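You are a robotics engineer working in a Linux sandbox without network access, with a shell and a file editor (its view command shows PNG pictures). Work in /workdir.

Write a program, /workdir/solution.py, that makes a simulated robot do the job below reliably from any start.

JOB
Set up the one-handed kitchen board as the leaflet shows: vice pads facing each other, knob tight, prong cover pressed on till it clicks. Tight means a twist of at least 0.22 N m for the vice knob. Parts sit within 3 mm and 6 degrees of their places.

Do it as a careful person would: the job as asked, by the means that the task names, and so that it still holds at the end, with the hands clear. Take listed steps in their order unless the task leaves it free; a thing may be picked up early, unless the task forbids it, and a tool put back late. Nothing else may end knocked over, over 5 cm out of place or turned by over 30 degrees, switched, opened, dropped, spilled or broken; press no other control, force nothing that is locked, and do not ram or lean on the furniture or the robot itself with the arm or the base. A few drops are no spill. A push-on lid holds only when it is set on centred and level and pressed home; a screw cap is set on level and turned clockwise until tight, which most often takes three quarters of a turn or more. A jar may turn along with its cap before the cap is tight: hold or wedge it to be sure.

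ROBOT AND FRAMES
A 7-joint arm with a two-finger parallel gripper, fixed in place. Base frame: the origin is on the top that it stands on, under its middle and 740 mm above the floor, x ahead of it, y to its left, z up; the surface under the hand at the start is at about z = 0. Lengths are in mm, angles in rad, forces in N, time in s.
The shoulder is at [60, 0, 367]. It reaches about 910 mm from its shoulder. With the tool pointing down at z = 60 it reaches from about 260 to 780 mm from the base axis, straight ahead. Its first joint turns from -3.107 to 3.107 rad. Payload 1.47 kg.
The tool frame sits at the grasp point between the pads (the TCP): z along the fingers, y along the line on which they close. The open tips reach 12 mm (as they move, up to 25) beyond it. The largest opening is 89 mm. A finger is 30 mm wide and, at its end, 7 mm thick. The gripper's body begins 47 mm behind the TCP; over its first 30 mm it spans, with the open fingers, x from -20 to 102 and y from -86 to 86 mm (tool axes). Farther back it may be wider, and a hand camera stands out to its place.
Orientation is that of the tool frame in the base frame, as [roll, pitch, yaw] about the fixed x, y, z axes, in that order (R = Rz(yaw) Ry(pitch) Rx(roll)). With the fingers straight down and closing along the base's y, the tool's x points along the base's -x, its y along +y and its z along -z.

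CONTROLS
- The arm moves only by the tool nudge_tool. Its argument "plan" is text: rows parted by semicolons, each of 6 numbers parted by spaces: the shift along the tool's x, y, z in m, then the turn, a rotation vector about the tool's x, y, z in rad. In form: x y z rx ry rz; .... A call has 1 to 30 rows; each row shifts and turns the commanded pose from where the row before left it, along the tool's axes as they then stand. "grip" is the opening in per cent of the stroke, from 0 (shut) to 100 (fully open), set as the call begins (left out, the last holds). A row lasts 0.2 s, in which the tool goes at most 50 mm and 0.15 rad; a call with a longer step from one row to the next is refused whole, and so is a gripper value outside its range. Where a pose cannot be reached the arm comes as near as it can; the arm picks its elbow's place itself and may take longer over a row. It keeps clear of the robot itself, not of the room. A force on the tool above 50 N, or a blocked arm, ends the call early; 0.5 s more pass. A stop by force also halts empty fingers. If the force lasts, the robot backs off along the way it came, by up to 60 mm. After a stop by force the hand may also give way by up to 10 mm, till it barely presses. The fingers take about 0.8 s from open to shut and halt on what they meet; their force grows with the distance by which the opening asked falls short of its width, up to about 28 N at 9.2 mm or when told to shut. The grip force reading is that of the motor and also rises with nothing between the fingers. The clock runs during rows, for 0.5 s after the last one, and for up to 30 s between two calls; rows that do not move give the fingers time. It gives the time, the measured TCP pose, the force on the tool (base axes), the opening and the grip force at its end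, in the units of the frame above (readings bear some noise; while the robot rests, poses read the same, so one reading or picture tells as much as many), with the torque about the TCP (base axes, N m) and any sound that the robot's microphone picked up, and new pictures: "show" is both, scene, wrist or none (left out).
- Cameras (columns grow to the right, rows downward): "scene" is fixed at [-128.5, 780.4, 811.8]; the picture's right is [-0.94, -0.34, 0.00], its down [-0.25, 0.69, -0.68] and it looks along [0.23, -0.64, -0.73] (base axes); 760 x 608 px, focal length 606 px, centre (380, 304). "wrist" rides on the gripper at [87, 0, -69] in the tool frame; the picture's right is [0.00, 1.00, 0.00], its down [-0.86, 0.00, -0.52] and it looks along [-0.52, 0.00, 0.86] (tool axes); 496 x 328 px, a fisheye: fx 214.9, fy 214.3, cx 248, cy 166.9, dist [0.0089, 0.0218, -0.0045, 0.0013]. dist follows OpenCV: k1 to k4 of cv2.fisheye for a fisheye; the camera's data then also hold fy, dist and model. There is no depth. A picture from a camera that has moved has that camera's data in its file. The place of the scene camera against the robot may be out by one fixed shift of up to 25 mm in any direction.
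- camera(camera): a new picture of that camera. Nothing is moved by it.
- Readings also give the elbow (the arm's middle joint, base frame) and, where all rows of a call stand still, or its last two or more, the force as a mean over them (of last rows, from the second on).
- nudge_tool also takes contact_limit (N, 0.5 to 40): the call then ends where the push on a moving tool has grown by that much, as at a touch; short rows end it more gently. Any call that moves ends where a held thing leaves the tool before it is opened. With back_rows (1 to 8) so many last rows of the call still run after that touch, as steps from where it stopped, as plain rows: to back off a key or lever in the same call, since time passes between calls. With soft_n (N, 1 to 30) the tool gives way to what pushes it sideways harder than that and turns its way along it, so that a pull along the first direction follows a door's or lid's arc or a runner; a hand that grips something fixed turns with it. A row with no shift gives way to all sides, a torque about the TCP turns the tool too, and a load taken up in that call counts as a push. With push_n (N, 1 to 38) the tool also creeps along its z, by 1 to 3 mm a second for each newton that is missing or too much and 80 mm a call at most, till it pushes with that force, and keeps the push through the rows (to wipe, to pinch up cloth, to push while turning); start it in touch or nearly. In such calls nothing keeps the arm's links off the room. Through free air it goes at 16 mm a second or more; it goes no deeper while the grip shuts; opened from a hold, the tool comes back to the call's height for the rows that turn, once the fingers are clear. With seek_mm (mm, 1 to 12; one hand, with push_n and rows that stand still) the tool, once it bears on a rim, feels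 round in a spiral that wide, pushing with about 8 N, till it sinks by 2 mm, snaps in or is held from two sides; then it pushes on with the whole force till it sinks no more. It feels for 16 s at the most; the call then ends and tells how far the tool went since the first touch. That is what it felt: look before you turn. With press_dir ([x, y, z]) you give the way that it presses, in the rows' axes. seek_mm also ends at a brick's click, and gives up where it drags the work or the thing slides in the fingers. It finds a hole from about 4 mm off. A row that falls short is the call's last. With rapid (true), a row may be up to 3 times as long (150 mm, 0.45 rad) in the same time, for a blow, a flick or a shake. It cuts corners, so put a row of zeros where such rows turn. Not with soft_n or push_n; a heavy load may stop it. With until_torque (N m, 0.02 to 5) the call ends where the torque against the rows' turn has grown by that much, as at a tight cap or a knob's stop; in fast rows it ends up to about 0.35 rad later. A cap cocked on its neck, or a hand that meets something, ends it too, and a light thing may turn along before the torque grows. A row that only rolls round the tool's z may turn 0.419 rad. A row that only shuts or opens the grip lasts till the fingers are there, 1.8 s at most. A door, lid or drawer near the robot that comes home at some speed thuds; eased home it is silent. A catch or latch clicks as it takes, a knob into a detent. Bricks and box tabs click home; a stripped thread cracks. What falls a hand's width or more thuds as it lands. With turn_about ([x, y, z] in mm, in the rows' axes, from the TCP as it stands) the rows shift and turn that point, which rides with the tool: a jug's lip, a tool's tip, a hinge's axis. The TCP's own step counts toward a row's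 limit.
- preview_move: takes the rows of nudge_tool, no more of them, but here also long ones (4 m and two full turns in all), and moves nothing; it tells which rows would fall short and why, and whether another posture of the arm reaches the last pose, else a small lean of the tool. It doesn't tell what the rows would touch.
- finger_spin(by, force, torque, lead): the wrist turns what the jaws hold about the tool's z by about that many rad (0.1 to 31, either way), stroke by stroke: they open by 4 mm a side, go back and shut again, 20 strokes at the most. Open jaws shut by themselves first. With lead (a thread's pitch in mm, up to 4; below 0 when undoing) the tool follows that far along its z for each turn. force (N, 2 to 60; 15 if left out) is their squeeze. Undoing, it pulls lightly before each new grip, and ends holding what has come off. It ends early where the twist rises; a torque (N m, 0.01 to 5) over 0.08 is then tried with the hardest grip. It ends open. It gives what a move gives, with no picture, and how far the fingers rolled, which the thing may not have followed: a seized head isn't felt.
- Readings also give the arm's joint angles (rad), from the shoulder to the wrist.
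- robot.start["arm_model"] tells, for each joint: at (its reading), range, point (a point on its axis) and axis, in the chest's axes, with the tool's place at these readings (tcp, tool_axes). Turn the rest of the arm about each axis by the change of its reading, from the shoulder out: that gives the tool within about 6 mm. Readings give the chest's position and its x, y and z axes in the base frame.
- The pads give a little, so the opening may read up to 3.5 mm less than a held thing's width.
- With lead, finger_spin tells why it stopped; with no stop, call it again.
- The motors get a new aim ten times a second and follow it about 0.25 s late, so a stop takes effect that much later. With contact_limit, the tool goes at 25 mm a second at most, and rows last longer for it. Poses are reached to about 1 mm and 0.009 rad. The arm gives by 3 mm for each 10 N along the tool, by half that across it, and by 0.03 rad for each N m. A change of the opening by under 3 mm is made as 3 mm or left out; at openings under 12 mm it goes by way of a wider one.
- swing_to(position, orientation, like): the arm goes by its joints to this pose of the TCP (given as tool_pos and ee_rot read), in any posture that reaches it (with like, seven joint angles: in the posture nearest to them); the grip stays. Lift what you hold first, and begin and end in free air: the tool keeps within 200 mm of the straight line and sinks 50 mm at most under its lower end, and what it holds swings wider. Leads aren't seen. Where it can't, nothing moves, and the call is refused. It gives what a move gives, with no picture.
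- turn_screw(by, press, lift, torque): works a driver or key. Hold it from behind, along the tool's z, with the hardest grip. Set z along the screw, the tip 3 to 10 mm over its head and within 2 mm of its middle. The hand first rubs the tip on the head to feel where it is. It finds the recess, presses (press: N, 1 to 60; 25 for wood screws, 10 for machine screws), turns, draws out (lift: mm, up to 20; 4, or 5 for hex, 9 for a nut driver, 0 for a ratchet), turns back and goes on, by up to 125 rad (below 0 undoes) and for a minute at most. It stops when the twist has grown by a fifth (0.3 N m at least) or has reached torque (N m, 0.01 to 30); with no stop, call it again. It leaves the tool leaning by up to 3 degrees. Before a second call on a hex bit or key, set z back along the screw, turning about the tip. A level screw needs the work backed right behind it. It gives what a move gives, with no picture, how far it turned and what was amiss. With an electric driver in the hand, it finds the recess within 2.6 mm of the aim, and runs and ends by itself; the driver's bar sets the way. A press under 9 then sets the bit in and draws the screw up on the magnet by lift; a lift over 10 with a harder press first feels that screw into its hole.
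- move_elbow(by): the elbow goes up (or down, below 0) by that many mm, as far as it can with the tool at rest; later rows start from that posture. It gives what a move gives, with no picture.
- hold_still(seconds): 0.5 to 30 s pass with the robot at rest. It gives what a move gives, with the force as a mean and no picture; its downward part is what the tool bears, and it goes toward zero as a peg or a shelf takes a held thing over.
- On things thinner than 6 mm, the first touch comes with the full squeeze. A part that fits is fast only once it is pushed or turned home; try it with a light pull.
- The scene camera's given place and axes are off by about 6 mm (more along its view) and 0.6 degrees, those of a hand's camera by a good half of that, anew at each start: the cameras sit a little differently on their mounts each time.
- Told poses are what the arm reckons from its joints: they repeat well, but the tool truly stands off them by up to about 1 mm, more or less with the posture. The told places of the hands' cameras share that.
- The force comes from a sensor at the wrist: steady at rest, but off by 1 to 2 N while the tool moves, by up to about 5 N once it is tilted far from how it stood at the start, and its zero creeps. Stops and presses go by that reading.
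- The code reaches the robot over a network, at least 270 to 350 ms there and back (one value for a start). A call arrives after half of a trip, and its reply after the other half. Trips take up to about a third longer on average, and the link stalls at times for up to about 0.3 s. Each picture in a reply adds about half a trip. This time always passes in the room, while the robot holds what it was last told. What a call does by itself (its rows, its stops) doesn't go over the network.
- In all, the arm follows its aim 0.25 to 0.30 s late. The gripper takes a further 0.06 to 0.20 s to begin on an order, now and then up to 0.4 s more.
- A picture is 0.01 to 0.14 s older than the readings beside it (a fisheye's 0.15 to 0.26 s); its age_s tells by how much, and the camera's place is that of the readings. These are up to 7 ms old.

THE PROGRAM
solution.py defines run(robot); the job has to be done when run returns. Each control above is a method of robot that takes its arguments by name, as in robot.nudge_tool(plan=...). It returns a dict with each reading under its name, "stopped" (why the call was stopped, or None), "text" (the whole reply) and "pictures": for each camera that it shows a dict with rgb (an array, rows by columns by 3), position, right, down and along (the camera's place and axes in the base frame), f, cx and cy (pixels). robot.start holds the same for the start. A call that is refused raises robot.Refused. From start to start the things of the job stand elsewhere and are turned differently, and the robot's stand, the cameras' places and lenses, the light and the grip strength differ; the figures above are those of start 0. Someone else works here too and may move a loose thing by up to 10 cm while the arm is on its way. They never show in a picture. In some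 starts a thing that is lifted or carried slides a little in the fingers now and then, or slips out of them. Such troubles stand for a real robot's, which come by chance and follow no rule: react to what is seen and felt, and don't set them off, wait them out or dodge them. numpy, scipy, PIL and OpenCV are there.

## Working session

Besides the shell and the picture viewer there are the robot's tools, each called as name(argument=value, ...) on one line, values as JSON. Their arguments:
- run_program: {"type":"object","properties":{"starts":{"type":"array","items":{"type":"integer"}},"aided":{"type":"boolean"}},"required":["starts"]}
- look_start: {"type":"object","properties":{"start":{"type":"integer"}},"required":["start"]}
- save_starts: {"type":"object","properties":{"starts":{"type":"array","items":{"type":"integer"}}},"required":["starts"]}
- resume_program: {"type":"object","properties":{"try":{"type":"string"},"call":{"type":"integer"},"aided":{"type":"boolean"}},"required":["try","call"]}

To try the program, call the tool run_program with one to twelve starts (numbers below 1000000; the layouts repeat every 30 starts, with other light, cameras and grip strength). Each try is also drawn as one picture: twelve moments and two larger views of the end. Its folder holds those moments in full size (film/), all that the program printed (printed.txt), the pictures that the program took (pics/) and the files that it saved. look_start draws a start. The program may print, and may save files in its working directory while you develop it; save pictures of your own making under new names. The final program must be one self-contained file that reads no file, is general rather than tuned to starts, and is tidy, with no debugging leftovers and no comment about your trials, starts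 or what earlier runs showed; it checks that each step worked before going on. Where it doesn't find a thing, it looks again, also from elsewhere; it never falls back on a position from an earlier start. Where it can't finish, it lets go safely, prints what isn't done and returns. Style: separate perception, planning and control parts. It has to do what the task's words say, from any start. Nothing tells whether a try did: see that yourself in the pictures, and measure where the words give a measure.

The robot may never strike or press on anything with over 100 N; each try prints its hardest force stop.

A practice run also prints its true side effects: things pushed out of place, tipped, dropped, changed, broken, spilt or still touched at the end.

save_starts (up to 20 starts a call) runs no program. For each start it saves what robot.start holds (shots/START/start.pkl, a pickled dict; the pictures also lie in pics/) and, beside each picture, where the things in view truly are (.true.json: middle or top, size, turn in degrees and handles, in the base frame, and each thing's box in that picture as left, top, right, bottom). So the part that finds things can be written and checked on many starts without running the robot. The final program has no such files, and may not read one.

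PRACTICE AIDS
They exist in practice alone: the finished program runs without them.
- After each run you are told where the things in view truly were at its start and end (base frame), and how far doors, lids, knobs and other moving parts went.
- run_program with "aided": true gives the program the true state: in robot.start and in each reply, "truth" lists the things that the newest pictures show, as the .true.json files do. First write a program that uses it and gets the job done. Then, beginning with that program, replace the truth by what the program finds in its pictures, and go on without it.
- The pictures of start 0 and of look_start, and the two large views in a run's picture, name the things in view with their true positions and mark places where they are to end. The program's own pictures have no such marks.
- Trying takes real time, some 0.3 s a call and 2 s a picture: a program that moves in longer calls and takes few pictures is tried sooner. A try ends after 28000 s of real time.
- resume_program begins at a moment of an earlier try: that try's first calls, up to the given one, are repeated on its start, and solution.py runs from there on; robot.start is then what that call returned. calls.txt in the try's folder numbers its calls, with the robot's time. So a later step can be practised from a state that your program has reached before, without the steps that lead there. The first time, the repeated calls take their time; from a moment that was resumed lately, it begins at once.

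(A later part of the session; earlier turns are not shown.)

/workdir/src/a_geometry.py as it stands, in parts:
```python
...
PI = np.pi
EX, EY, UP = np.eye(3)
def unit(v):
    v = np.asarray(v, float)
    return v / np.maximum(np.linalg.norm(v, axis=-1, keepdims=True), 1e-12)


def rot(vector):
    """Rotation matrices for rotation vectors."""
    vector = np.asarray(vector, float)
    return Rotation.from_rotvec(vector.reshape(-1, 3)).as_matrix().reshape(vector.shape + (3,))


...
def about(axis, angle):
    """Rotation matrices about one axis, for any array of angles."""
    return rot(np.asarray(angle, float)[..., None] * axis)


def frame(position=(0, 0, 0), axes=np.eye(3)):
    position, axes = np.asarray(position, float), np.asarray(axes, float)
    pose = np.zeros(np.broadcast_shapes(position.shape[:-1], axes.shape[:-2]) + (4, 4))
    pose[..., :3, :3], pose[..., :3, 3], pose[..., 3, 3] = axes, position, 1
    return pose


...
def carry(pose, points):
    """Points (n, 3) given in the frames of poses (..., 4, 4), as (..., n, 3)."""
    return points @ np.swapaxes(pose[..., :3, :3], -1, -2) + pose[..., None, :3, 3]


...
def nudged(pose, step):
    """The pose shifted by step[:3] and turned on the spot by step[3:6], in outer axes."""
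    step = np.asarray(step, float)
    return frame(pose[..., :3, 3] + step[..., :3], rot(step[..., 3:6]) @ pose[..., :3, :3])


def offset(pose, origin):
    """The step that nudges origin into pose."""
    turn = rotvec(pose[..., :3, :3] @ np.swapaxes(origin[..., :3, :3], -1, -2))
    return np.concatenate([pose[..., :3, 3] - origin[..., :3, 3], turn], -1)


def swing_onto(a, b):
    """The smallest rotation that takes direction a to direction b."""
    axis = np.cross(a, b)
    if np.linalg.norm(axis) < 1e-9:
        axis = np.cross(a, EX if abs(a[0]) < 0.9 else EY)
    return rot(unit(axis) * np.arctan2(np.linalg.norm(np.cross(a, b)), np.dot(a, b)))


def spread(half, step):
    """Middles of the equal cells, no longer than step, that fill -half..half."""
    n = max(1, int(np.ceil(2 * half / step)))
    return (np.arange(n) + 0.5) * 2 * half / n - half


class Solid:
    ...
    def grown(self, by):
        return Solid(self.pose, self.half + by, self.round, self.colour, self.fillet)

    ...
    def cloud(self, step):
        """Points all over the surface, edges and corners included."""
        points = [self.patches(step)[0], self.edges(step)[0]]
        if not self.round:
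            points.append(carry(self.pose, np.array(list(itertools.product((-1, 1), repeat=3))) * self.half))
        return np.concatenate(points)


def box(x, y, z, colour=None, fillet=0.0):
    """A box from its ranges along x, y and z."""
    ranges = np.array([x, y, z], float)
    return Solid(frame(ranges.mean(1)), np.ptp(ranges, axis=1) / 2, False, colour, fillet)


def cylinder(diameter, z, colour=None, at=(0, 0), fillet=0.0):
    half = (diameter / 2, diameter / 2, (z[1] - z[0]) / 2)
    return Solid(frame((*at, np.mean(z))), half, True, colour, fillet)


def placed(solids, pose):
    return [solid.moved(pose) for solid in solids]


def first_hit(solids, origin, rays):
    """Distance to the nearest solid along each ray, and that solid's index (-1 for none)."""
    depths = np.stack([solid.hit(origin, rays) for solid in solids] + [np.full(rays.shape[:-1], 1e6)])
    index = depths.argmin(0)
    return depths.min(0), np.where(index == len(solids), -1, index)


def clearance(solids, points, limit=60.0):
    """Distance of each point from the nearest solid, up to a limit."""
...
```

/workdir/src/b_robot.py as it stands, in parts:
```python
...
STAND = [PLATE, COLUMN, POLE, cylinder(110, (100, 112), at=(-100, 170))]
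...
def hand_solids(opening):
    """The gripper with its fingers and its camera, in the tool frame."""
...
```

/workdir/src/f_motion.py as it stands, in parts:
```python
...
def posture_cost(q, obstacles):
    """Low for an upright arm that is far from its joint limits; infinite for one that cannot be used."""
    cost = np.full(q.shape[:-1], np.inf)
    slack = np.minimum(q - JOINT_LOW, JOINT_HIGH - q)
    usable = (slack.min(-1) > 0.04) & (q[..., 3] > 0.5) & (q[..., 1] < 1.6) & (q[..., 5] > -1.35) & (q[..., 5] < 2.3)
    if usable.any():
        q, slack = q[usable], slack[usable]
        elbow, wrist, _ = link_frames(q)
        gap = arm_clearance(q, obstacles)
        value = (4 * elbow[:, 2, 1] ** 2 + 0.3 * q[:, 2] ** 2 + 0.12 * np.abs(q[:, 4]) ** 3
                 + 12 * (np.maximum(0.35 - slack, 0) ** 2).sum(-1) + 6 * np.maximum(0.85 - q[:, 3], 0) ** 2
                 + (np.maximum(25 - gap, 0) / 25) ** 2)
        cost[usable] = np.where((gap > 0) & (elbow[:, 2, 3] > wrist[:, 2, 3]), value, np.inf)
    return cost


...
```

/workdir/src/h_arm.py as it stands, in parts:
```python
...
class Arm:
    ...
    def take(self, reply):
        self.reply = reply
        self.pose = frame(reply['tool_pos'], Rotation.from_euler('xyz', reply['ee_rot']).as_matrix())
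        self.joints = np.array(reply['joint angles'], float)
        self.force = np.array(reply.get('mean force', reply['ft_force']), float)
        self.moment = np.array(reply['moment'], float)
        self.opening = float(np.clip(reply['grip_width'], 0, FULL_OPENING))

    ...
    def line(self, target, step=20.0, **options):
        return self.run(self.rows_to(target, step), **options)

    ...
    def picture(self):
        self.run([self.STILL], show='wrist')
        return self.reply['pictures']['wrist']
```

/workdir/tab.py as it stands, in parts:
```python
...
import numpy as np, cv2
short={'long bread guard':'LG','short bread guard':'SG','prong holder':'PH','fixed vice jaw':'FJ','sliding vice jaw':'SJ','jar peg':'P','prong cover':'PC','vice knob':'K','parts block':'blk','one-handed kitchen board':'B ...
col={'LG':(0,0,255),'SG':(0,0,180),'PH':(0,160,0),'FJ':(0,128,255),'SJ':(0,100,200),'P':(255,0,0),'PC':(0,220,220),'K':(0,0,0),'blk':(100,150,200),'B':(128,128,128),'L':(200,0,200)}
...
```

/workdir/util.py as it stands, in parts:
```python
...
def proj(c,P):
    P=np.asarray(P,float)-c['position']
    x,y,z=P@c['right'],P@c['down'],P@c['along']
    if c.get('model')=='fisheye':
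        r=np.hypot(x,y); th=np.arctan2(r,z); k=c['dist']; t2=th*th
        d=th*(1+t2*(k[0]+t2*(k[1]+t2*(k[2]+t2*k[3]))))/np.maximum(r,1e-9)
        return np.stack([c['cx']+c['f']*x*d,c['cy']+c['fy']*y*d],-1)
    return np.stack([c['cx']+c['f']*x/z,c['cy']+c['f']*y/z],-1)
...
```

```bash
cd /workdir && sed -i 's/(elbow\[:, 2, 3\] > wrist\[:, 2, 3\])/(elbow[:, 2, 3] > np.minimum(wrist[:, 2, 3], 450))/' src/f_motion.py && cat > data.py <<'E'
import glob,pickle,numpy as np
DS={int(p.split('start')[1].split('/')[0]):p for p in sorted(glob.glob('/workdir/runs/01[456]_start*/views.pkl'))}
def load(i): return pickle.load(open(DS[i],'rb'))
E
cat > t1.py <<'E'
from util import *
from data import *
np.set_printoptions(suppress=True,precision=2,linewidth=200)
tiles=[]
for i in sorted(DS):
    V,T=load(i)
    B=[t for t in T if 'board' in t['name']][0]
    wb=[]
    for v in V:
        c=v['pictures']['wrist']; p=proj(c,[*B['centre'][:2],28]).round().astype(int)
        if v['tag']=='board': wb.append(c['rgb'][p[1]-3:p[1]+4,p[0]-3:p[0]+4].reshape(-1,3).mean(0))
    w=np.median(wb,0); out={}
    for v in V:
        c=v['pictures']['wrist']
        for t in v['truth']:
            P=np.array(t['centre']); n=t['name'].split()[-1]
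            if n in('board','leaflet','jaw') and 'fixed' not in t['name']: continue
            P[2]=t['foot_top_z'][1]-(3 if n!='holder' else 20)
            if n=='block': P[:2]+=12
            p=proj(c,P).round().astype(int)
            if 0<p[1]<190 and 40<p[0]<456:
                x=c['rgb'][p[1],p[0]]/w*w.mean()/255
                out.setdefault(n,[]).append(cv2.cvtColor(x[None,None].astype(np.float32),cv2.COLOR_RGB2HSV)[0,0])
    print(i,w.round(),' '.join('%s %d/%.2f/%.2f'%(n[:3],*np.median([[(h+30)%360-30,s,v] for h,s,v in x],0)) for n,x in sorted(out.items())))
    K=[t for t in T if 'knob' in t['name']][0]; row=[]
    for v in V:
        c=v['pictures']['wrist']; p=proj(c,K['centre']).round().astype(int)
        if 20<p[1]<290 and 30<p[0]<466: row.append((np.linalg.norm(c['position']-K['centre']),cv2.resize(c['rgb'][p[1]-20:p[1]+20,p[0]-20:p[0]+20,::-1],None,fx=3,fy=3,interpolation=cv2.INTER_CUBIC),v['tag']))
    r=[x[1] for x in row if x[2]=='survey'][:4]; r+=[np.zeros((120,120,3),np.uint8)]*(4-len(r)); tiles.append(np.hstack(r))
cv2.imwrite('v/a.png',np.vstack([np.hstack(tiles[3*k:3*k+3]) for k in range(6)]))
E
python t1.py
```

```text
0 [181. 183. 171.] blo 34/0.44/0.66 cov 44/0.69/0.91 hol 131/0.43/0.51 jaw 25/0.75/0.80 kno 190/0.05/0.14 peg 218/0.67/0.58
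2 [154. 153. 143.] blo 31/0.44/0.54 cov 43/0.78/0.60 gua 0/0.64/0.43 jaw 22/0.68/0.53 kno 278/0.06/0.11 peg 219/0.58/0.41 t-s 23/0.72/0.48
3 [197. 194. 183.] blo 33/0.42/0.68 cov 43/0.70/0.85 gua -4/0.49/0.59 hol 132/0.43/0.49 jaw 26/0.77/0.80 peg 218/0.67/0.54
4 [170. 167. 154.] blo 31/0.40/0.60 gua -1/0.66/0.53 hol 132/0.44/0.39 jaw 26/0.81/0.64 kno 143/0.03/0.17 peg 218/0.66/0.50
5 [180. 171. 158.] blo 34/0.41/0.57 cov 44/0.78/0.71 gua -2/0.56/0.36 hol 132/0.34/0.46 jaw 25/0.70/0.78 peg 219/0.64/0.40
6 [168. 170. 161.] blo 33/0.46/0.54 cov 44/0.70/0.78 gua -1/0.68/0.38 hol 130/0.47/0.40 jaw 26/0.74/0.66 peg 218/0.67/0.48
9 [155. 162. 164.] blo 32/0.42/0.54 cov 43/0.73/0.66 gua 7/0.35/0.52 hol 132/0.43/0.38 jaw 215/0.10/0.14 peg 217/0.71/0.40
10 [174. 177. 167.] blo 34/0.44/0.62 cov 44/0.77/0.73 gua 0/0.67/0.49 hol 129/0.51/0.44 peg 218/0.68/0.51
12 [160. 151. 143.] blo 33/0.43/0.59 cov 43/0.72/0.74 gua -1/0.66/0.51 hol 133/0.38/0.42 jaw 25/0.75/0.72 kno 284/0.03/0.23 peg 218/0.69/0.49
13 [203. 195. 181.] blo 34/0.42/0.73 cov 49/0.64/0.95 gua -2/0.54/0.60 hol 192/0.16/0.37 jaw 26/0.72/0.85 kno 285/0.05/0.18 peg 218/0.68/0.51
16 [165. 156. 141.] blo 32/0.45/0.55 cov 214/0.07/0.29 gua 31/0.05/0.52 hol 131/0.39/0.43 jaw 25/0.75/0.80 kno 217/0.07/0.15 peg 218/0.72/0.45
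17 [199. 197. 188.] blo 33/0.42/0.67 cov 44/0.76/0.79 gua -3/0.50/0.55 hol 129/0.44/0.47 jaw 25/0.65/0.82 kno 192/0.04/0.11 peg 218/0.68/0.45
18 [186. 179. 170.] blo 33/0.42/0.64 cov 43/0.78/0.72 gua -2/0.62/0.58 hol 131/0.48/0.47 jaw 26/0.75/0.76 kno 217/0.04/0.13 peg 218/0.67/0.53
19 [195. 183. 168.] blo 34/0.43/0.69 cov 45/0.78/0.81 gua -1/0.62/0.53 hol 136/0.31/0.47 jaw 26/0.71/0.84 kno 36/0.06/0.14 peg 220/0.59/0.46
20 [148. 143. 137.] blo 33/0.40/0.55 cov 45/0.80/0.76 gua -1/0.68/0.46 hol 130/0.41/0.35 jaw 24/0.74/0.69 kno 271/0.04/0.15 peg 218/0.71/0.50
21 [229. 212. 194.] blo 33/0.43/0.76 cov 45/0.76/0.87 gua -1/0.62/0.70 hol 127/0.47/0.51 jaw 27/0.78/0.87 kno 260/0.02/0.16 peg 217/0.67/0.49
22 [142. 140. 134.] blo 33/0.45/0.50 cov 44/0.81/0.59 gua -2/0.68/0.45 hol 131/0.46/0.36 jaw 25/0.75/0.64 kno 261/0.05/0.13 peg 217/0.71/0.42
29 [173. 173. 171.] blo 34/0.41/0.69 cov 45/0.74/0.83 gua -3/0.56/0.62 hol 133/0.50/0.49 jaw 26/0.76/0.73 kno 223/0.07/0.17 peg 218/0.67/0.54
```

View /workdir/v/a.png

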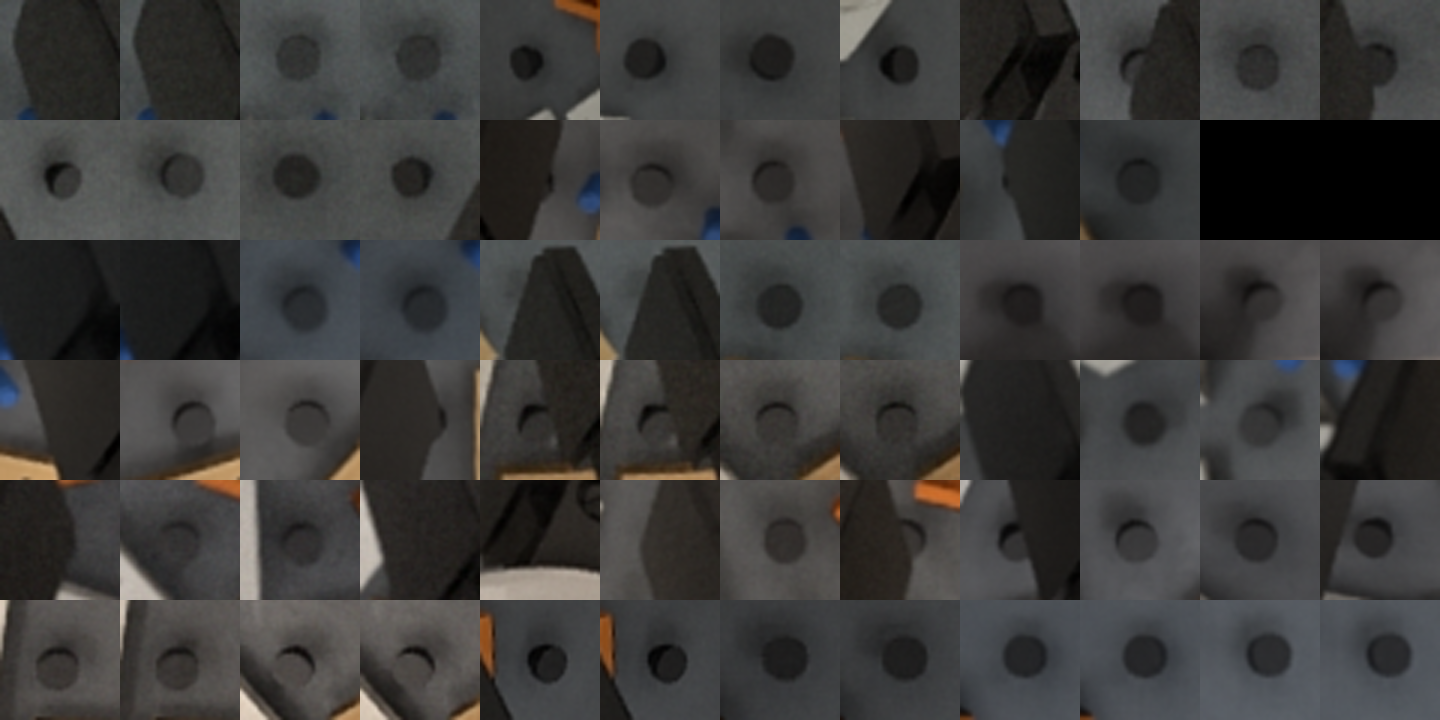

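```bash
cd /workdir && cat > src/c_models.py <<'E'
# =============================================================================
# Models of the board, its parts and their surroundings
# =============================================================================

def sphere_directions(n):
    z, angle = spread(1.0, 2.0 / n), np.arange(n) * PI * (3 - np.sqrt(5))
    return np.stack([np.sqrt(1 - z * z) * np.cos(angle), np.sqrt(1 - z * z) * np.sin(angle), z], 1)


class Shape:
    """Solids together with the patches of their surface that show from each direction."""

    DIRECTIONS = sphere_directions(300)

    def __init__(self, solids, step):
        self.solids = solids
        parts = [s.patches(step * (0.6 if s.colour == 'steel' else 1)) for s in solids]
        points, normals, areas = (np.concatenate(column) for column in zip(*parts))
        colours = np.concatenate([[s.colour] * len(p[0]) for s, p in zip(solids, parts)])
        facing = np.maximum(self.DIRECTIONS @ normals.T, 0)
        rays = np.broadcast_to(self.DIRECTIONS[:, None], facing.shape + (3,))
        lifted = points + 0.05 * normals
        shown = areas * facing * (first_hit(solids, lifted, rays)[1] < 0) * (clearance(solids, lifted) > 0)
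        keep = shown.any(0)
        self.points, self.colours, self.shown = points[keep], colours[keep], shown[:, keep]
        self.centre = np.average(points, 0, areas)
        self.radius = np.linalg.norm(points - self.centre, axis=1).max()
        self.cloud = np.concatenate([s.cloud(max(step, 10)) for s in solids])

    def reach(self, directions):
        return np.max([s.reach(directions) for s in self.solids], 0)


class Kind(Shape):
    """A kind of part. Its z points up once it is fitted, and z = 0 is the face it then rests on.

    rests: directions that point up when it lies still, the likeliest first.
    turns: how many turns about its z look alike.
    grips: the solid that the fingers may take, and the axis along which they close on it.
    """

    def __init__(self, name, solids, step, rests, turns, grips):
        super().__init__(solids, step)
        self.name, self.colour, self.grips = name, solids[0].colour, grips
        self.rests = [unit(up) for up in rests]
        self.round = turns > 2
        self.alike = frame(axes=about(UP, np.arange(turns) * 2 * PI / turns))
        self.depth = self.reach(-UP)

    def resting(self, up, places, headings):
        """Poses in which it lies with its middle over the places (n, 3), which are on its support."""
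        axes = about(UP, headings) @ swing_onto(up, UP)
        return frame(places + self.reach(-up) * UP - (axes @ self.centre) * (1, 1, 0), axes)

    def middle(self, pose):
        return pose[..., :3, :3] @ self.centre + pose[..., :3, 3]


def pins(spacing):
    return [cylinder(7, (-13, 0), 'steel', (side * spacing / 2, 0)) for side in (-1, 1)]


def guard(name, length, spacing, grips):
    body = box((-length / 2, length / 2), (-6, 6), (0, 20), 'red', 1.5)
    return Kind(name, [body] + pins(spacing), 5, [UP, EY, -UP, EX], 2, grips)


LONG_GUARD = guard('long bread guard', 120, 84, [(0, 1), (0, 2)])
SHORT_GUARD = guard('short bread guard', 80, 52, [(0, 1), (0, 0), (0, 2)])
HOLDER = Kind('prong holder', [cylinder(40, (0, 28), 'green', fillet=1), cylinder(26, (28, 45), 'air')],
              5, [UP, EX, -UP], 24, [(0, 1)])
COVER = Kind('prong cover', [cylinder(48, (0, 37), 'yellow', fillet=1)], 6, [UP, EX, -UP], 24, [(0, 1)])
FIXED_JAW = Kind('fixed vice jaw', [box((-38, 38), (-8, 8), (0, 34), 'orange', 1.5),
                                    box((-35, 35), (8, 11), (3, 32), 'black')] + pins(52),
                 5, [EY, -EY, UP, -UP, EX, -EX], 1, [(0, 0), (0, 2)])
SLIDING_JAW = Kind('sliding vice jaw', [box((-50.5, 31.5), (-17, 17), (0, 12), 'orange'),
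                                        box((31.5, 47.5), (-38, 38), (0, 34), 'orange', 1.5),
                                        box((47.5, 50.5), (-35, 35), (3, 32), 'black')],
                   6, [UP, -EX, (0.26, 0, -1), (0.25, 1, 0), (0.25, -1, 0)], 1, [(0, 1), (1, 1), (0, 2)])
KNOB = Kind('vice knob', [cylinder(35, (13, 26.9), 'black'), cylinder(22, (0, 13), 'black'),
                          cylinder(35, (26.9, 27), 'sheen')], 4, [UP, -UP, (1, 0, -0.5)], 24, [(0, 1)])
PEG = Kind('jar peg', [cylinder(22, (0, 36), 'blue'), cylinder(14, (36, 40), 'blue'), cylinder(9, (-14, 0), 'steel')],
           4, [UP, EX, -UP], 24, [(0, 1)])
KIT = {LONG_GUARD: 1, SHORT_GUARD: 1, HOLDER: 1, COVER: 1, FIXED_JAW: 1, SLIDING_JAW: 1, KNOB: 1, PEG: 3}

# The board's frame lies in the middle of its top; x runs from the guards to the vice, y towards the vice side.
BOARD_TOP, BOARD_LENGTH, BOARD_WIDTH = 28.0, 340.0, 220.0
PEG_HOLES = [(47, -86), (47, -6), (116, -46)]
PIN_HOLES = [(-127.5, -94), (-43.5, -94), (-155, -70), (-155, -18), (150, 86), (150, 34)]
POCKET, STUD, STUD_HEIGHT = (-95, 55), (20, 60), 23.0
BOARD_SLAB = box((-170, 170), (-110, 110), (-18, 0), 'white')
BOARD_MARKS = ([BOARD_SLAB] + [cylinder(7.6, (0, 0.02), 'hole', at) for at in PIN_HOLES]
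               + [cylinder(9.6, (0, 0.02), 'hole', at) for at in PEG_HOLES] + [cylinder(41, (0, 0.02), 'hole', POCKET)])
BOARD_BODY = [box((-170, 170), (-110, 110), (-BOARD_TOP, 0)), cylinder(8, (0, STUD_HEIGHT), at=STUD),
              cylinder(8, (0, 11), at=(46.5, 60))]


def bordered(half_x, half_y, width, step):
    """A white sheet with a dark band round it."""
    x, y, z = half_x + width, half_y + width, (-0.1, 0)
    bands = [((-x, x), (half_y, y)), ((-x, x), (-y, -half_y)), ((half_x, x), (-half_y, half_y)),
             ((-x, -half_x), (-half_y, half_y))]
    return Shape([box((-half_x, half_x), (-half_y, half_y), z, 'white')] + [box(*b, z, 'dim') for b in bands], step)


BOARD_OUTLINE = bordered(170, 110, 36, 20)

# The leaflet's frame lies in the middle of its lower edge, with y pointing away from the reader.
LEAFLET_SLOPE = frame(axes=about(EX, PI / 2 - 0.47))
LEAFLET_SHEET = placed([box((-210, 210), (0, 297), (-2, 0), 'white')], LEAFLET_SLOPE)
LEAFLET_BODY = placed([box((-210, 210), (0, 297), (-60, 0))], LEAFLET_SLOPE) + [box((-210, 210), (90, 200), (0, 175))]
LEAFLET_OUTLINE = Shape(placed([box((-210, 210), (0, 30), (-0.1, 0), 'white')]
                               + [box(side * np.array(x), (30, 150), (-0.1, 0), colour) for side in (-1, 1)
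                                  for x, colour in (((180, 210), 'white'), ((210, 240), 'dim'))], LEAFLET_SLOPE)
                        + [box((-210, 210), (-25, 0), (0, 0.1), 'dim')], 12)

BLOCK_HEIGHT = 20.0
BLOCK_SHAPES = [Shape([box((-75, 75), (-half, half), (0, BLOCK_HEIGHT), 'wood')], 14) for half in (70, 25)]

# In the board's frame: the part of the table on which the kit lies, and the wall behind it.
WORK_AREA = box((-590, 590), (-340, 360), (-100, 100))
WALL = box((-3000, 3000), (375, 600), (-100, 2000))


E
cat > src/d_vision.py <<'E'
# =============================================================================
# Perception: pictures, and fitting models to them
# =============================================================================

# Middle and half width of the hue in degrees, and the least saturation.
HUES = {'red': (-2, 14, 0.33), 'orange': (23, 10, 0.57), 'yellow': (45, 9, 0.53), 'green': (130, 40, 0.2),
        'blue': (218, 22, 0.42), 'wood': (33, 9, 0.27)}
# Weights on red, green and blue that give nothing for grey and most for the colour.
CHROMA = {'red': (1, -0.8, -0.2), 'orange': (1, -0.5, -0.5), 'yellow': (0.5, 0.5, -1), 'green': (-0.6, 1, -0.4),
          'blue': (-0.8, -0.2, 1), 'wood': (0.7, 0.3, -1)}
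# Greys from dark to light; None is whatever lies behind.
GREYS = ['black', 'hole', 'sheen', None, 'white']


def ramp(value, middle, width):
    return np.clip((value - middle) / width, -1, 1)


def sample(image, pixels):
    """Image values at pixel positions (..., 2); nothing outside the image."""
    flat = pixels.reshape(-1, 2).astype(np.float32)
    padded = np.zeros((-(-max(len(flat), 1) // 1024) * 1024, 2), np.float32)
    padded[:len(flat)] = flat
    values = cv2.remap(image, padded.reshape(-1, 1024, 2), None, cv2.INTER_LINEAR)
    return values.reshape(-1, *image.shape[2:])[:len(flat)].reshape(pixels.shape[:-1] + image.shape[2:])


class Calibration:
    """What the hand camera differs by from its told data."""

    def __init__(self):
        self.mount = np.eye(4)
        self.gains = np.ones(3, np.float32)
        self.glare = 0.0


class View:
    """One picture of the hand camera."""

    def __init__(self, picture, tool, opening, calibration):
        self.data, self.tool, self.calibration = picture, tool, calibration
        self.told = frame(picture['position'], np.stack([picture[k] for k in ('right', 'down', 'along')], 1))
        self.hand = placed(hand_solids(opening) + [box((-20, 30), (-70, 70), (-80, -41))], tool)
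        self.angles = np.linspace(0, 1.5, 300)
        self.develop()

    def develop(self):
        self.rgb = self.data['rgb'].astype(np.float32) / 255 * self.calibration.gains
        self.hue, self.saturation, self.value = cv2.split(cv2.cvtColor(self.rgb, cv2.COLOR_RGB2HSV))
        self.grey = self.rgb.mean(2)
        self.maps = {}

    @property
    def pose(self):
        return self.told @ self.calibration.mount

    @property
    def eye(self):
        return self.pose[:3, 3]

    def bend(self, angle):
        k, square = self.data['dist'], angle * angle
        return angle * (1 + square * (k[0] + square * (k[1] + square * (k[2] + square * k[3]))))

    def project(self, points):
        pose, d = self.pose, self.data
        p = (points - pose[:3, 3]) @ pose[:3, :3]
        radius = np.maximum(np.hypot(p[..., 0], p[..., 1]), 1e-9)
        scale = self.bend(np.minimum(np.arctan2(radius, p[..., 2]), 1.5)) / radius
        return p[..., :2] * scale[..., None] * (d['f'], d['fy']) + (d['cx'], d['cy'])

    def rays(self, pixels):
        d = self.data
        p = (pixels - (d['cx'], d['cy'])) / (d['f'], d['fy'])
        angle = np.interp(np.linalg.norm(p, axis=-1), self.bend(self.angles), self.angles)[..., None]
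        return np.concatenate([unit(p) * np.sin(angle), np.cos(angle)], -1) @ self.pose[:3, :3].T

    def inside(self, pixels, margin=2):
        size = np.array(self.grey.shape[::-1])
        radius = np.linalg.norm(pixels - (self.data['cx'], self.data['cy']), axis=-1)
        return ((pixels > margin) & (pixels < size - 1 - margin)).all(-1) & (radius < size[0] / 2 - 4 - margin)

    def sees(self, points, occluders=(), slack=1.5):
        """Which points are in the picture with nothing in front of them."""
        lines = points - self.eye
        solids = [s.grown(slack) for s in self.hand + STAND + list(occluders)]
        free = first_hit(solids, self.eye, unit(lines))[0] > np.linalg.norm(lines, axis=-1) - 3 * slack - 1
        return free & self.inside(self.project(points))

    def onto_level(self, pixels, height):
        rays = self.rays(pixels)
        return self.eye + rays * ((height - self.eye[2]) / np.minimum(rays[..., 2], -1e-3))[..., None]

    def scale(self, point):
        """Pixels for each mm at a point."""
        return self.data['f'] / np.linalg.norm(point - self.eye, axis=-1)

    def evidence(self, colour, window=31):
        """For each pixel, from -1 to 1: how much it speaks for a surface of this colour."""
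        if (colour, window) not in self.maps:
            self.maps[colour, window] = self.judge(colour, window).astype(np.float32)
        return self.maps[colour, window]

    def judge(self, colour, window):
        if colour in HUES:
            middle, width, least = HUES[colour]
            tests = [ramp(-np.abs((self.hue - middle + 180) % 360 - 180), -width, 3),
                     ramp(self.saturation, least, 0.08), ramp(self.value * self.saturation, 0.05, 0.02)]
            if colour == 'wood':
                tests += [ramp(-self.saturation, -0.62, 0.06), ramp(self.value * self.saturation, 0.1, 0.03)]
            return np.minimum.reduce(tests)
        if colour in ('white', 'dim'):
            light = self.rgb.min(2)
            white = ramp(light / np.percentile(light, 95), 0.62, 0.12)
            return white if colour == 'white' else -white
        if colour == 'air':
            return np.zeros_like(self.grey)
        around = cv2.medianBlur(np.clip(self.value * 255, 0, 255).astype(np.uint8), window) / 255
        contrast = np.log((self.value + 0.03) / (around + 0.03))
        plain = ramp(-self.value * self.saturation, -0.09, 0.03)
        if colour == 'steel':
            return np.minimum(np.clip(np.abs(contrast) / 0.25 - 0.5, -0.5, 1), plain * 0.75 + 0.25)
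        return np.minimum(np.clip(-contrast / 0.25 - 0.3, -1, 1), plain)


class Matcher:
    """Scores poses of a shape by the colours that the views show where it would be."""

    def __init__(self, shape, views, around, occluders, span=None):
        self.shape, self.sights = shape, []
        span = shape.radius + 45 if span is None else span
        for view in views:
            rows, columns = np.mgrid[0:view.grey.shape[0]:2, 0:view.grey.shape[1]:2]
            pixels = np.stack([columns, rows], -1) + 0.5
            reach = span * view.scale(around) * 1.4 + 3
            near = view.inside(pixels) & (np.linalg.norm(pixels - view.project(around), axis=-1) < reach)
            if not near.any():
                continue
            known = np.zeros(near.shape, np.float32)
            known[near] = view.sees(view.onto_level(pixels[near], around[2]), occluders)
            known = cv2.resize(known, view.grey.shape[::-1], interpolation=cv2.INTER_NEAREST)
            window = int(np.clip(110 * view.scale(around) // 16 * 16 + 1, 33, 161))
            maps = [(shape.colours == c, view.evidence(c, window) * known) for c in np.unique(shape.colours)]
            self.sights.append((view, known, maps))

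    def project(self, poses):
        points = carry(poses, self.shape.points)
        middles = carry(poses, self.shape.centre[None])[:, 0]
        for view, known, maps in self.sights:
            towards = ((view.eye - middles)[:, None] @ poses[:, :3, :3])[:, 0]
            areas = self.shape.shown[(towards @ Shape.DIRECTIONS.T).argmax(1)] * view.scale(middles)[:, None] ** 2
            yield view.project(points), areas, known, maps

    def scores(self, poses):
        """Pixels that agree with each pose, less those that do not."""
        total = np.zeros(len(poses))
        for pixels, areas, _, maps in self.project(poses):
            for patches, evidence in maps:
                total += (sample(evidence, pixels[:, patches]) * areas[:, patches]).sum(1)
        return total

    def agreement(self, pose):
        """The share, from -1 to 1, of the pixels in sight that agree with the pose, and their number."""
        counted = ~np.isin(self.shape.colours, ['air'])
        seen = sum((sample(known, pixels) * areas * counted).sum() for pixels, areas, known, _ in self.project(pose[None]))
        return self.scores(pose[None])[0] / max(seen, 1.0), seen

    def search(self, poses, scatter, rounds=5, keep=10, brood=12):
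        """The best poses, and their scores, that random steps of a shrinking size lead to."""
        rng = np.random.default_rng(1)
        centre, back = frame(self.shape.centre), frame(-self.shape.centre)
        scores = self.scores(poses)
        for k in range(rounds):
            best = np.argsort(-scores)[:keep]
            steps = rng.normal(size=(len(best) * brood, 6)) * scatter * 0.65 ** k
            young = nudged(np.repeat(poses[best], brood, 0) @ centre, steps) @ back
            poses, scores = np.concatenate([poses[best], young]), np.r_[scores[best], self.scores(young)]
        return poses[scores.argmax()], scores.max()


def edge_channel(colour, other):
    """Weights on red, green and blue that fall across the border from one colour to the other."""
    if colour in CHROMA and other != colour:
        return CHROMA[colour]
    if colour in GREYS and other in GREYS and colour != other:
        return np.full(3, np.sign(GREYS.index(colour) - GREYS.index(other)) / 3)
    return np.zeros(3)


class Edges:
    """Points on the outlines of placed solids, and how far from them one view shows the outlines."""

    def __init__(self, solids, view, occluders, reach):
        solids = [s for s in solids if s.colour != 'air']
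        step = 3.0 / view.scale(solids[0].pose[:3, 3])
        lines = [s.edges(step * (3 if s.half.max() > 100 else 1), view.eye) for s in solids]
        points, tangents = (np.concatenate(column) for column in zip(*lines))
        owner = np.repeat(np.arange(len(solids)), [len(line[0]) for line in lines])
        rays = unit(points - view.eye)
        distance = np.linalg.norm(points - view.eye, axis=1)
        outward = unit(np.cross(rays, tangents))
        middles = np.array([s.pose[:3, 3] for s in solids])
        outward *= np.where(((points - middles[owner]) * outward).sum(1) < 0, -1, 1)[:, None]
        inner_depth, inner = first_hit(solids, view.eye, unit(points - 0.15 * outward - view.eye))
        outer = first_hit(solids, view.eye, unit(points + 0.3 * outward - view.eye))[1]
        colours = [s.colour for s in solids] + [None]
        channels = np.array([[edge_channel(a, b) for b in colours] for a in colours], float)[inner, outer]
        clear = view.sees(points, occluders, 0.3) & view.sees(points + outward / view.scale(points)[:, None], occluders, 0.3)
        keep = clear & (inner == owner) & channels.any(1) & (inner_depth > distance - 4)
        for k, solid in enumerate(solids):
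            local = np.abs(outward[owner == k] @ solid.pose[:3, :3])
            corner = np.hypot(local[:, 0], local[:, 1]) + local[:, 2] if solid.round else local.sum(1)
            points[owner == k] -= (solid.fillet * (corner - 1))[:, None] * outward[owner == k]
        self.points, outward, tangents = points[keep], outward[keep], tangents[keep]
        self.colours = np.array(colours, object)[owner[keep]]
        pixels = view.project(self.points)
        slopes = np.stack([view.project(self.points + 0.1 * axis) - pixels for axis in np.eye(3)], -1) / 0.1
        normals = unit((slopes @ tangents[..., None])[..., 0] @ np.array([[0, 1.0], [-1, 0]]))
        normals *= np.sign(((slopes @ outward[..., None])[..., 0] * normals).sum(1))[:, None]
        self.gradients = (normals[:, None] @ slopes)[:, 0]
        self.measure(view, pixels, normals, channels[keep], reach)

    def measure(self, view, pixels, normals, channels, reach):
        ticks = np.arange(-reach - 1.5, reach + 1.6, 0.5)
        profiles = sum(sample(view.rgb, pixels[:, None] + ticks[:, None] * normals[:, None]
                              + side * normals[:, None, ::-1] * (1, -1)) for side in (-0.7, 0, 0.7)) / 3
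        profiles = (profiles * channels[:, None]).sum(-1)
        fall = profiles[:, :-4] + profiles[:, 1:-3] - profiles[:, 3:-1] - profiles[:, 4:]
        ticks, rows = ticks[2:-2], np.arange(len(fall))
        peak = (fall[:, 1:-1] * np.exp(-0.5 * (ticks[1:-1] / (reach + 1)) ** 2)).argmax(1) + 1
        left, top, right = fall[rows, peak - 1], fall[rows, peak], fall[rows, peak + 1]
        self.misses = ticks[peak] + np.clip(0.25 * (left - right) / np.minimum(left - 2 * top + right, -1e-6), -0.5, 0.5)
        self.misses -= view.calibration.glare * ((self.colours == 'white') * 1.0 - (self.colours == 'hole'))
        self.weights = np.clip((top - 0.025) / 0.06, 0, 1) * (np.abs(self.misses) < reach + 0.25)

    def slopes(self, origin):
        """How the outlines move in the picture with a shift, and with a turn about the origin."""
        return np.hstack([self.gradients, np.cross(self.points - origin, self.gradients)])

    @property
    def close(self):
        return self.weights * (np.abs(self.misses) < 1.0)


def robust_step(slopes, misses, weights, prior, sigma, scale):
    """Least squares step that gives little heed to stray misses and is drawn towards the prior."""
    step = np.zeros(len(prior))
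    for k in range(6):
        w = weights / (1 + ((misses - slopes @ step) / (scale * (3 if k == 0 else 1))) ** 2)
        information = (slopes.T * w) @ slopes + np.diag(1 / sigma ** 2)
        step = np.linalg.solve(information, (slopes.T * w) @ misses + prior / sigma ** 2)
    return step


def fit_edges(solids, prior, sigma, views, occluders=(), reaches=(5, 3, 2, 1.5), start=None, axes=np.eye(3)):
    """The pose near the prior at which the solids' outlines lie on those in the views.

    sigma is the prior's spread along and about the given axes. Also gives the share of outline that fits.
    """
    pose, basis = prior if start is None else start, np.kron(np.eye(2), axes)
    for reach in reaches:
        edges = [Edges(placed(solids, pose), view, occluders, reach) for view in views]
        slopes = np.concatenate([e.slopes(pose[:3, 3]) for e in edges]) @ basis
        step = robust_step(slopes, np.concatenate([e.misses for e in edges]), np.concatenate([e.weights for e in edges]),
                           offset(prior, pose) @ basis, np.asarray(sigma, float), 0.25 + 0.15 * reach)
        pose = nudged(pose, basis @ step)
    return pose, sum(e.close.sum() for e in edges) / max(len(slopes), 25)


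def calibrate(board, views, occluders):
    """Correct the camera's mount from views of the board all round; gives the board's pose."""
    calibration = views[0].calibration
    sigma = np.array([20, 20, 1.0, 0.003, 0.003, 0.1, 4, 4, 4, 0.01, 0.01, 0.01, 0.3])
    level = frame((*board[:2, 3], BOARD_TOP), board[:3, :3])
    for reach in (8, 6, 4, 2, 1.5, 1.5):
        edges = [Edges(placed(BOARD_MARKS, board), view, occluders, reach) for view in views]
        slopes = np.concatenate([np.column_stack([
            e.slopes(board[:3, 3]), -e.slopes(view.eye) @ np.kron(np.eye(2), view.pose[:3, :3]),
            (e.colours == 'white') * 1.0 - (e.colours == 'hole')]) for e, view in zip(edges, views)])
        prior = np.r_[offset(level, board), offset(np.eye(4), calibration.mount), -calibration.glare]
        step = robust_step(slopes, np.concatenate([e.misses for e in edges]), np.concatenate([e.weights for e in edges]),
                           prior, sigma, 0.25 + 0.15 * reach)
        board = nudged(board, step[:6])
        calibration.mount = calibration.mount @ frame(step[6:9], rot(step[9:12]))
        calibration.glare += step[12]
    return board, sum(e.close.sum() for e in edges) / max(len(slopes), 25)


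E
cat > dv.py <<'E'
import glob,time,sys
for f in sorted(glob.glob('/workdir/src/*.py')): exec(compile(open(f).read(),f,'exec'))
from data import *
from util import L
np.set_printoptions(suppress=True,precision=3,linewidth=200)
def mkview(r,cal): return View(r['pictures']['wrist'],frame(r['tool_pos'],Rotation.from_euler('xyz',r['ee_rot']).as_matrix()),min(r['grip_width'],88.7),cal)
def tboard(T):
    B=[t for t in T if 'board' in t['name']][0]; return frame((*B['centre'][:2],28),about(UP,np.radians(B['yaw'])))
def draw(view,items,s=3,crop=None,occ=(),reach=2,wire=()):
    im=np.clip(view.rgb[...,::-1]*255,0,255).astype(np.uint8); im=cv2.resize(im,None,fx=s,fy=s,interpolation=cv2.INTER_CUBIC)
    for solids in items:
        e=Edges(solids,view,occ,reach)
        for p,w,m in zip(view.project(e.points),e.weights,e.misses):
            cv2.circle(im,tuple(((p+.5)*s-.5).round().astype(int).tolist()),1,(0,255,0) if w>.3 and abs(m)<.6 else (255,0,255) if w>.3 else (255,255,0),-1)
    for so in wire:
        for p in view.project(so.edges(2/view.scale(so.pose[:3,3]),view.eye)[0]): cv2.circle(im,tuple(((p+.5)*s-.5).round().astype(int).tolist()),0,(0,255,255),-1)
    if crop is not None:
        c=((view.project(np.array(crop[0],float))+.5)*s).astype(int); h=crop[1]
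        im=cv2.copyMakeBorder(im,h,h,h,h,0); c=np.clip(c,0,[496*s,328*s]); im=im[c[1]:c[1]+2*h,c[0]:c[0]+2*h]
    return im
def sheet(ims,n,name='v/a.png'):
    ims=list(ims)+[ims[0]*0]*(-len(ims)%n); cv2.imwrite(name,np.vstack([np.hstack(ims[k:k+n]) for k in range(0,len(ims),n)]))
E
cat > t1.py <<'E'
import time; t=time.time()
from dv import *
print('load',time.time()-t)
for i in sorted(DS):
    V,T=load(i); cal=Calibration(); vs=[mkview(r,cal) for r in V if r['tag']=='board']
    B0=tboard(T); t=time.time()
    B,q=calibrate(B0,vs,[])
    per=np.array([offset(fit_edges(BOARD_MARKS,B,[5,5,.01,1e-4,1e-4,.05],[v],reaches=(2,1.5))[0],B)[[0,1,5]] for v in vs])*[1,1,100]
    print(i,len(vs),offset(B,B0)*[1,1,1,100,100,100],'q %.2f'%q,offset(cal.mount,np.eye(4))*[1,1,1,100,100,100],'gl %.2f'%cal.glare,per.std(0),'%.1f'%(time.time()-t))
sheet([draw(v,[placed(BOARD_MARKS,B)],2,wire=v.hand[:10]+v.hand[-1:]+STAND) for v in vs[2:6]],2)
E
python t1.py
```

```text
load 1.2933292388916016
0 8 [ 0.348  0.024 -0.12  -0.076  0.01   0.035] q 0.98 [ 0.688  3.387 -0.005  0.156  0.241  0.181] gl 0.15 [0.16  0.079 0.063] 0.6
2 8 [-0.227 -0.081  0.306  0.161 -0.184 -0.938] q 0.97 [4.534 1.265 6.075 0.353 0.499 0.132] gl 0.16 [0.234 0.167 0.089] 0.6
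3 8 [-0.818 -0.244  0.106 -0.047 -0.299 -0.19 ] q 0.97 [ 1.844 -0.624  1.159  0.565 -0.098 -0.273] gl 0.14 [0.155 0.081 0.081] 0.6
4 8 [-0.101  0.438  0.118 -0.085 -0.21  -0.093] q 0.98 [ 1.275  1.876  3.514 -0.512  0.384  0.123] gl 0.17 [0.129 0.146 0.099] 0.6
5 8 [ 0.64   0.887 -0.439 -0.093 -0.132 -0.15 ] q 0.98 [ 2.251  0.031 -9.067  0.526  0.485  0.155] gl 0.15 [0.122 0.105 0.076] 0.6
6 8 [ 0.163 -1.024  0.059 -0.223 -0.039  0.234] q 0.98 [ 1.534 -0.2    2.085 -0.303  0.513  0.165] gl 0.16 [0.125 0.115 0.067] 0.6
9 8 [-0.224 -0.958  0.442 -0.108 -0.042  0.102] q 0.97 [ 1.004 -1.253  7.689  0.365 -0.22  -0.274] gl 0.31 [0.125 0.13  0.095] 0.5
10 8 [-0.515  1.005 -0.043  0.002  0.062  0.195] q 0.98 [ 0.836  0.023 -1.93   0.504  0.038 -0.37 ] gl 0.15 [0.186 0.141 0.057] 0.6
12 8 [ 0.898  1.007 -0.144 -0.176 -0.207  0.178] q 0.99 [-1.057 -0.49  -3.044 -0.102 -0.098 -0.017] gl 0.35 [0.158 0.097 0.043] 0.6
13 8 [-0.86  -0.812  0.237 -0.011 -0.113  0.272] q 0.97 [-1.4    0.784  4.404 -0.119 -0.869 -0.427] gl 0.15 [0.119 0.088 0.051] 0.6
16 8 [ 0.869 -0.491  0.068 -0.07  -0.181 -0.61 ] q 0.96 [ 1.173 -2.739 -1.085 -0.079  0.135  0.061] gl 0.17 [0.161 0.204 0.055] 0.5
17 8 [-0.22   0.983 -0.09  -0.113 -0.144 -0.823] q 0.99 [-3.201 -0.798 -2.177  0.154 -0.412 -0.049] gl 0.35 [0.113 0.096 0.116] 0.6
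18 8 [-0.382  0.463  0.255 -0.269 -0.017 -0.011] q 0.98 [ 0.786 -0.215  4.638 -0.17  -0.175 -0.206] gl 0.29 [0.157 0.152 0.077] 0.6
19 8 [-1.27  -0.903 -0.549 -0.146 -0.239  0.287] q 0.97 [-0.754  1.209 -8.397  0.015  0.085  0.2  ] gl 0.19 [0.126 0.194 0.026] 0.6
20 8 [-1.497  0.328  0.058 -0.019 -0.104 -0.217] q 0.97 [ 1.752  0.51   1.318 -0.71   0.228 -0.123] gl 0.17 [0.203 0.137 0.053] 0.6
21 8 [-1.04   0.     0.273  0.082 -0.073 -0.406] q 0.98 [ 1.522 -1.059  3.455 -0.059  0.061 -0.214] gl 0.13 [0.159 0.115 0.062] 0.6
22 8 [-0.148 -1.302  0.144 -0.122 -0.167 -0.258] q 0.98 [ 0.338  0.416  2.196 -0.286 -0.091 -0.029] gl 0.07 [0.129 0.096 0.039] 0.6
29 8 [-0.944 -0.916 -0.104 -0.053  0.081  0.258] q 0.99 [-3.271  0.804 -1.308 -0.483 -0.454 -0.107] gl 0.06 [0.461 0.253 0.337] 0.5
```

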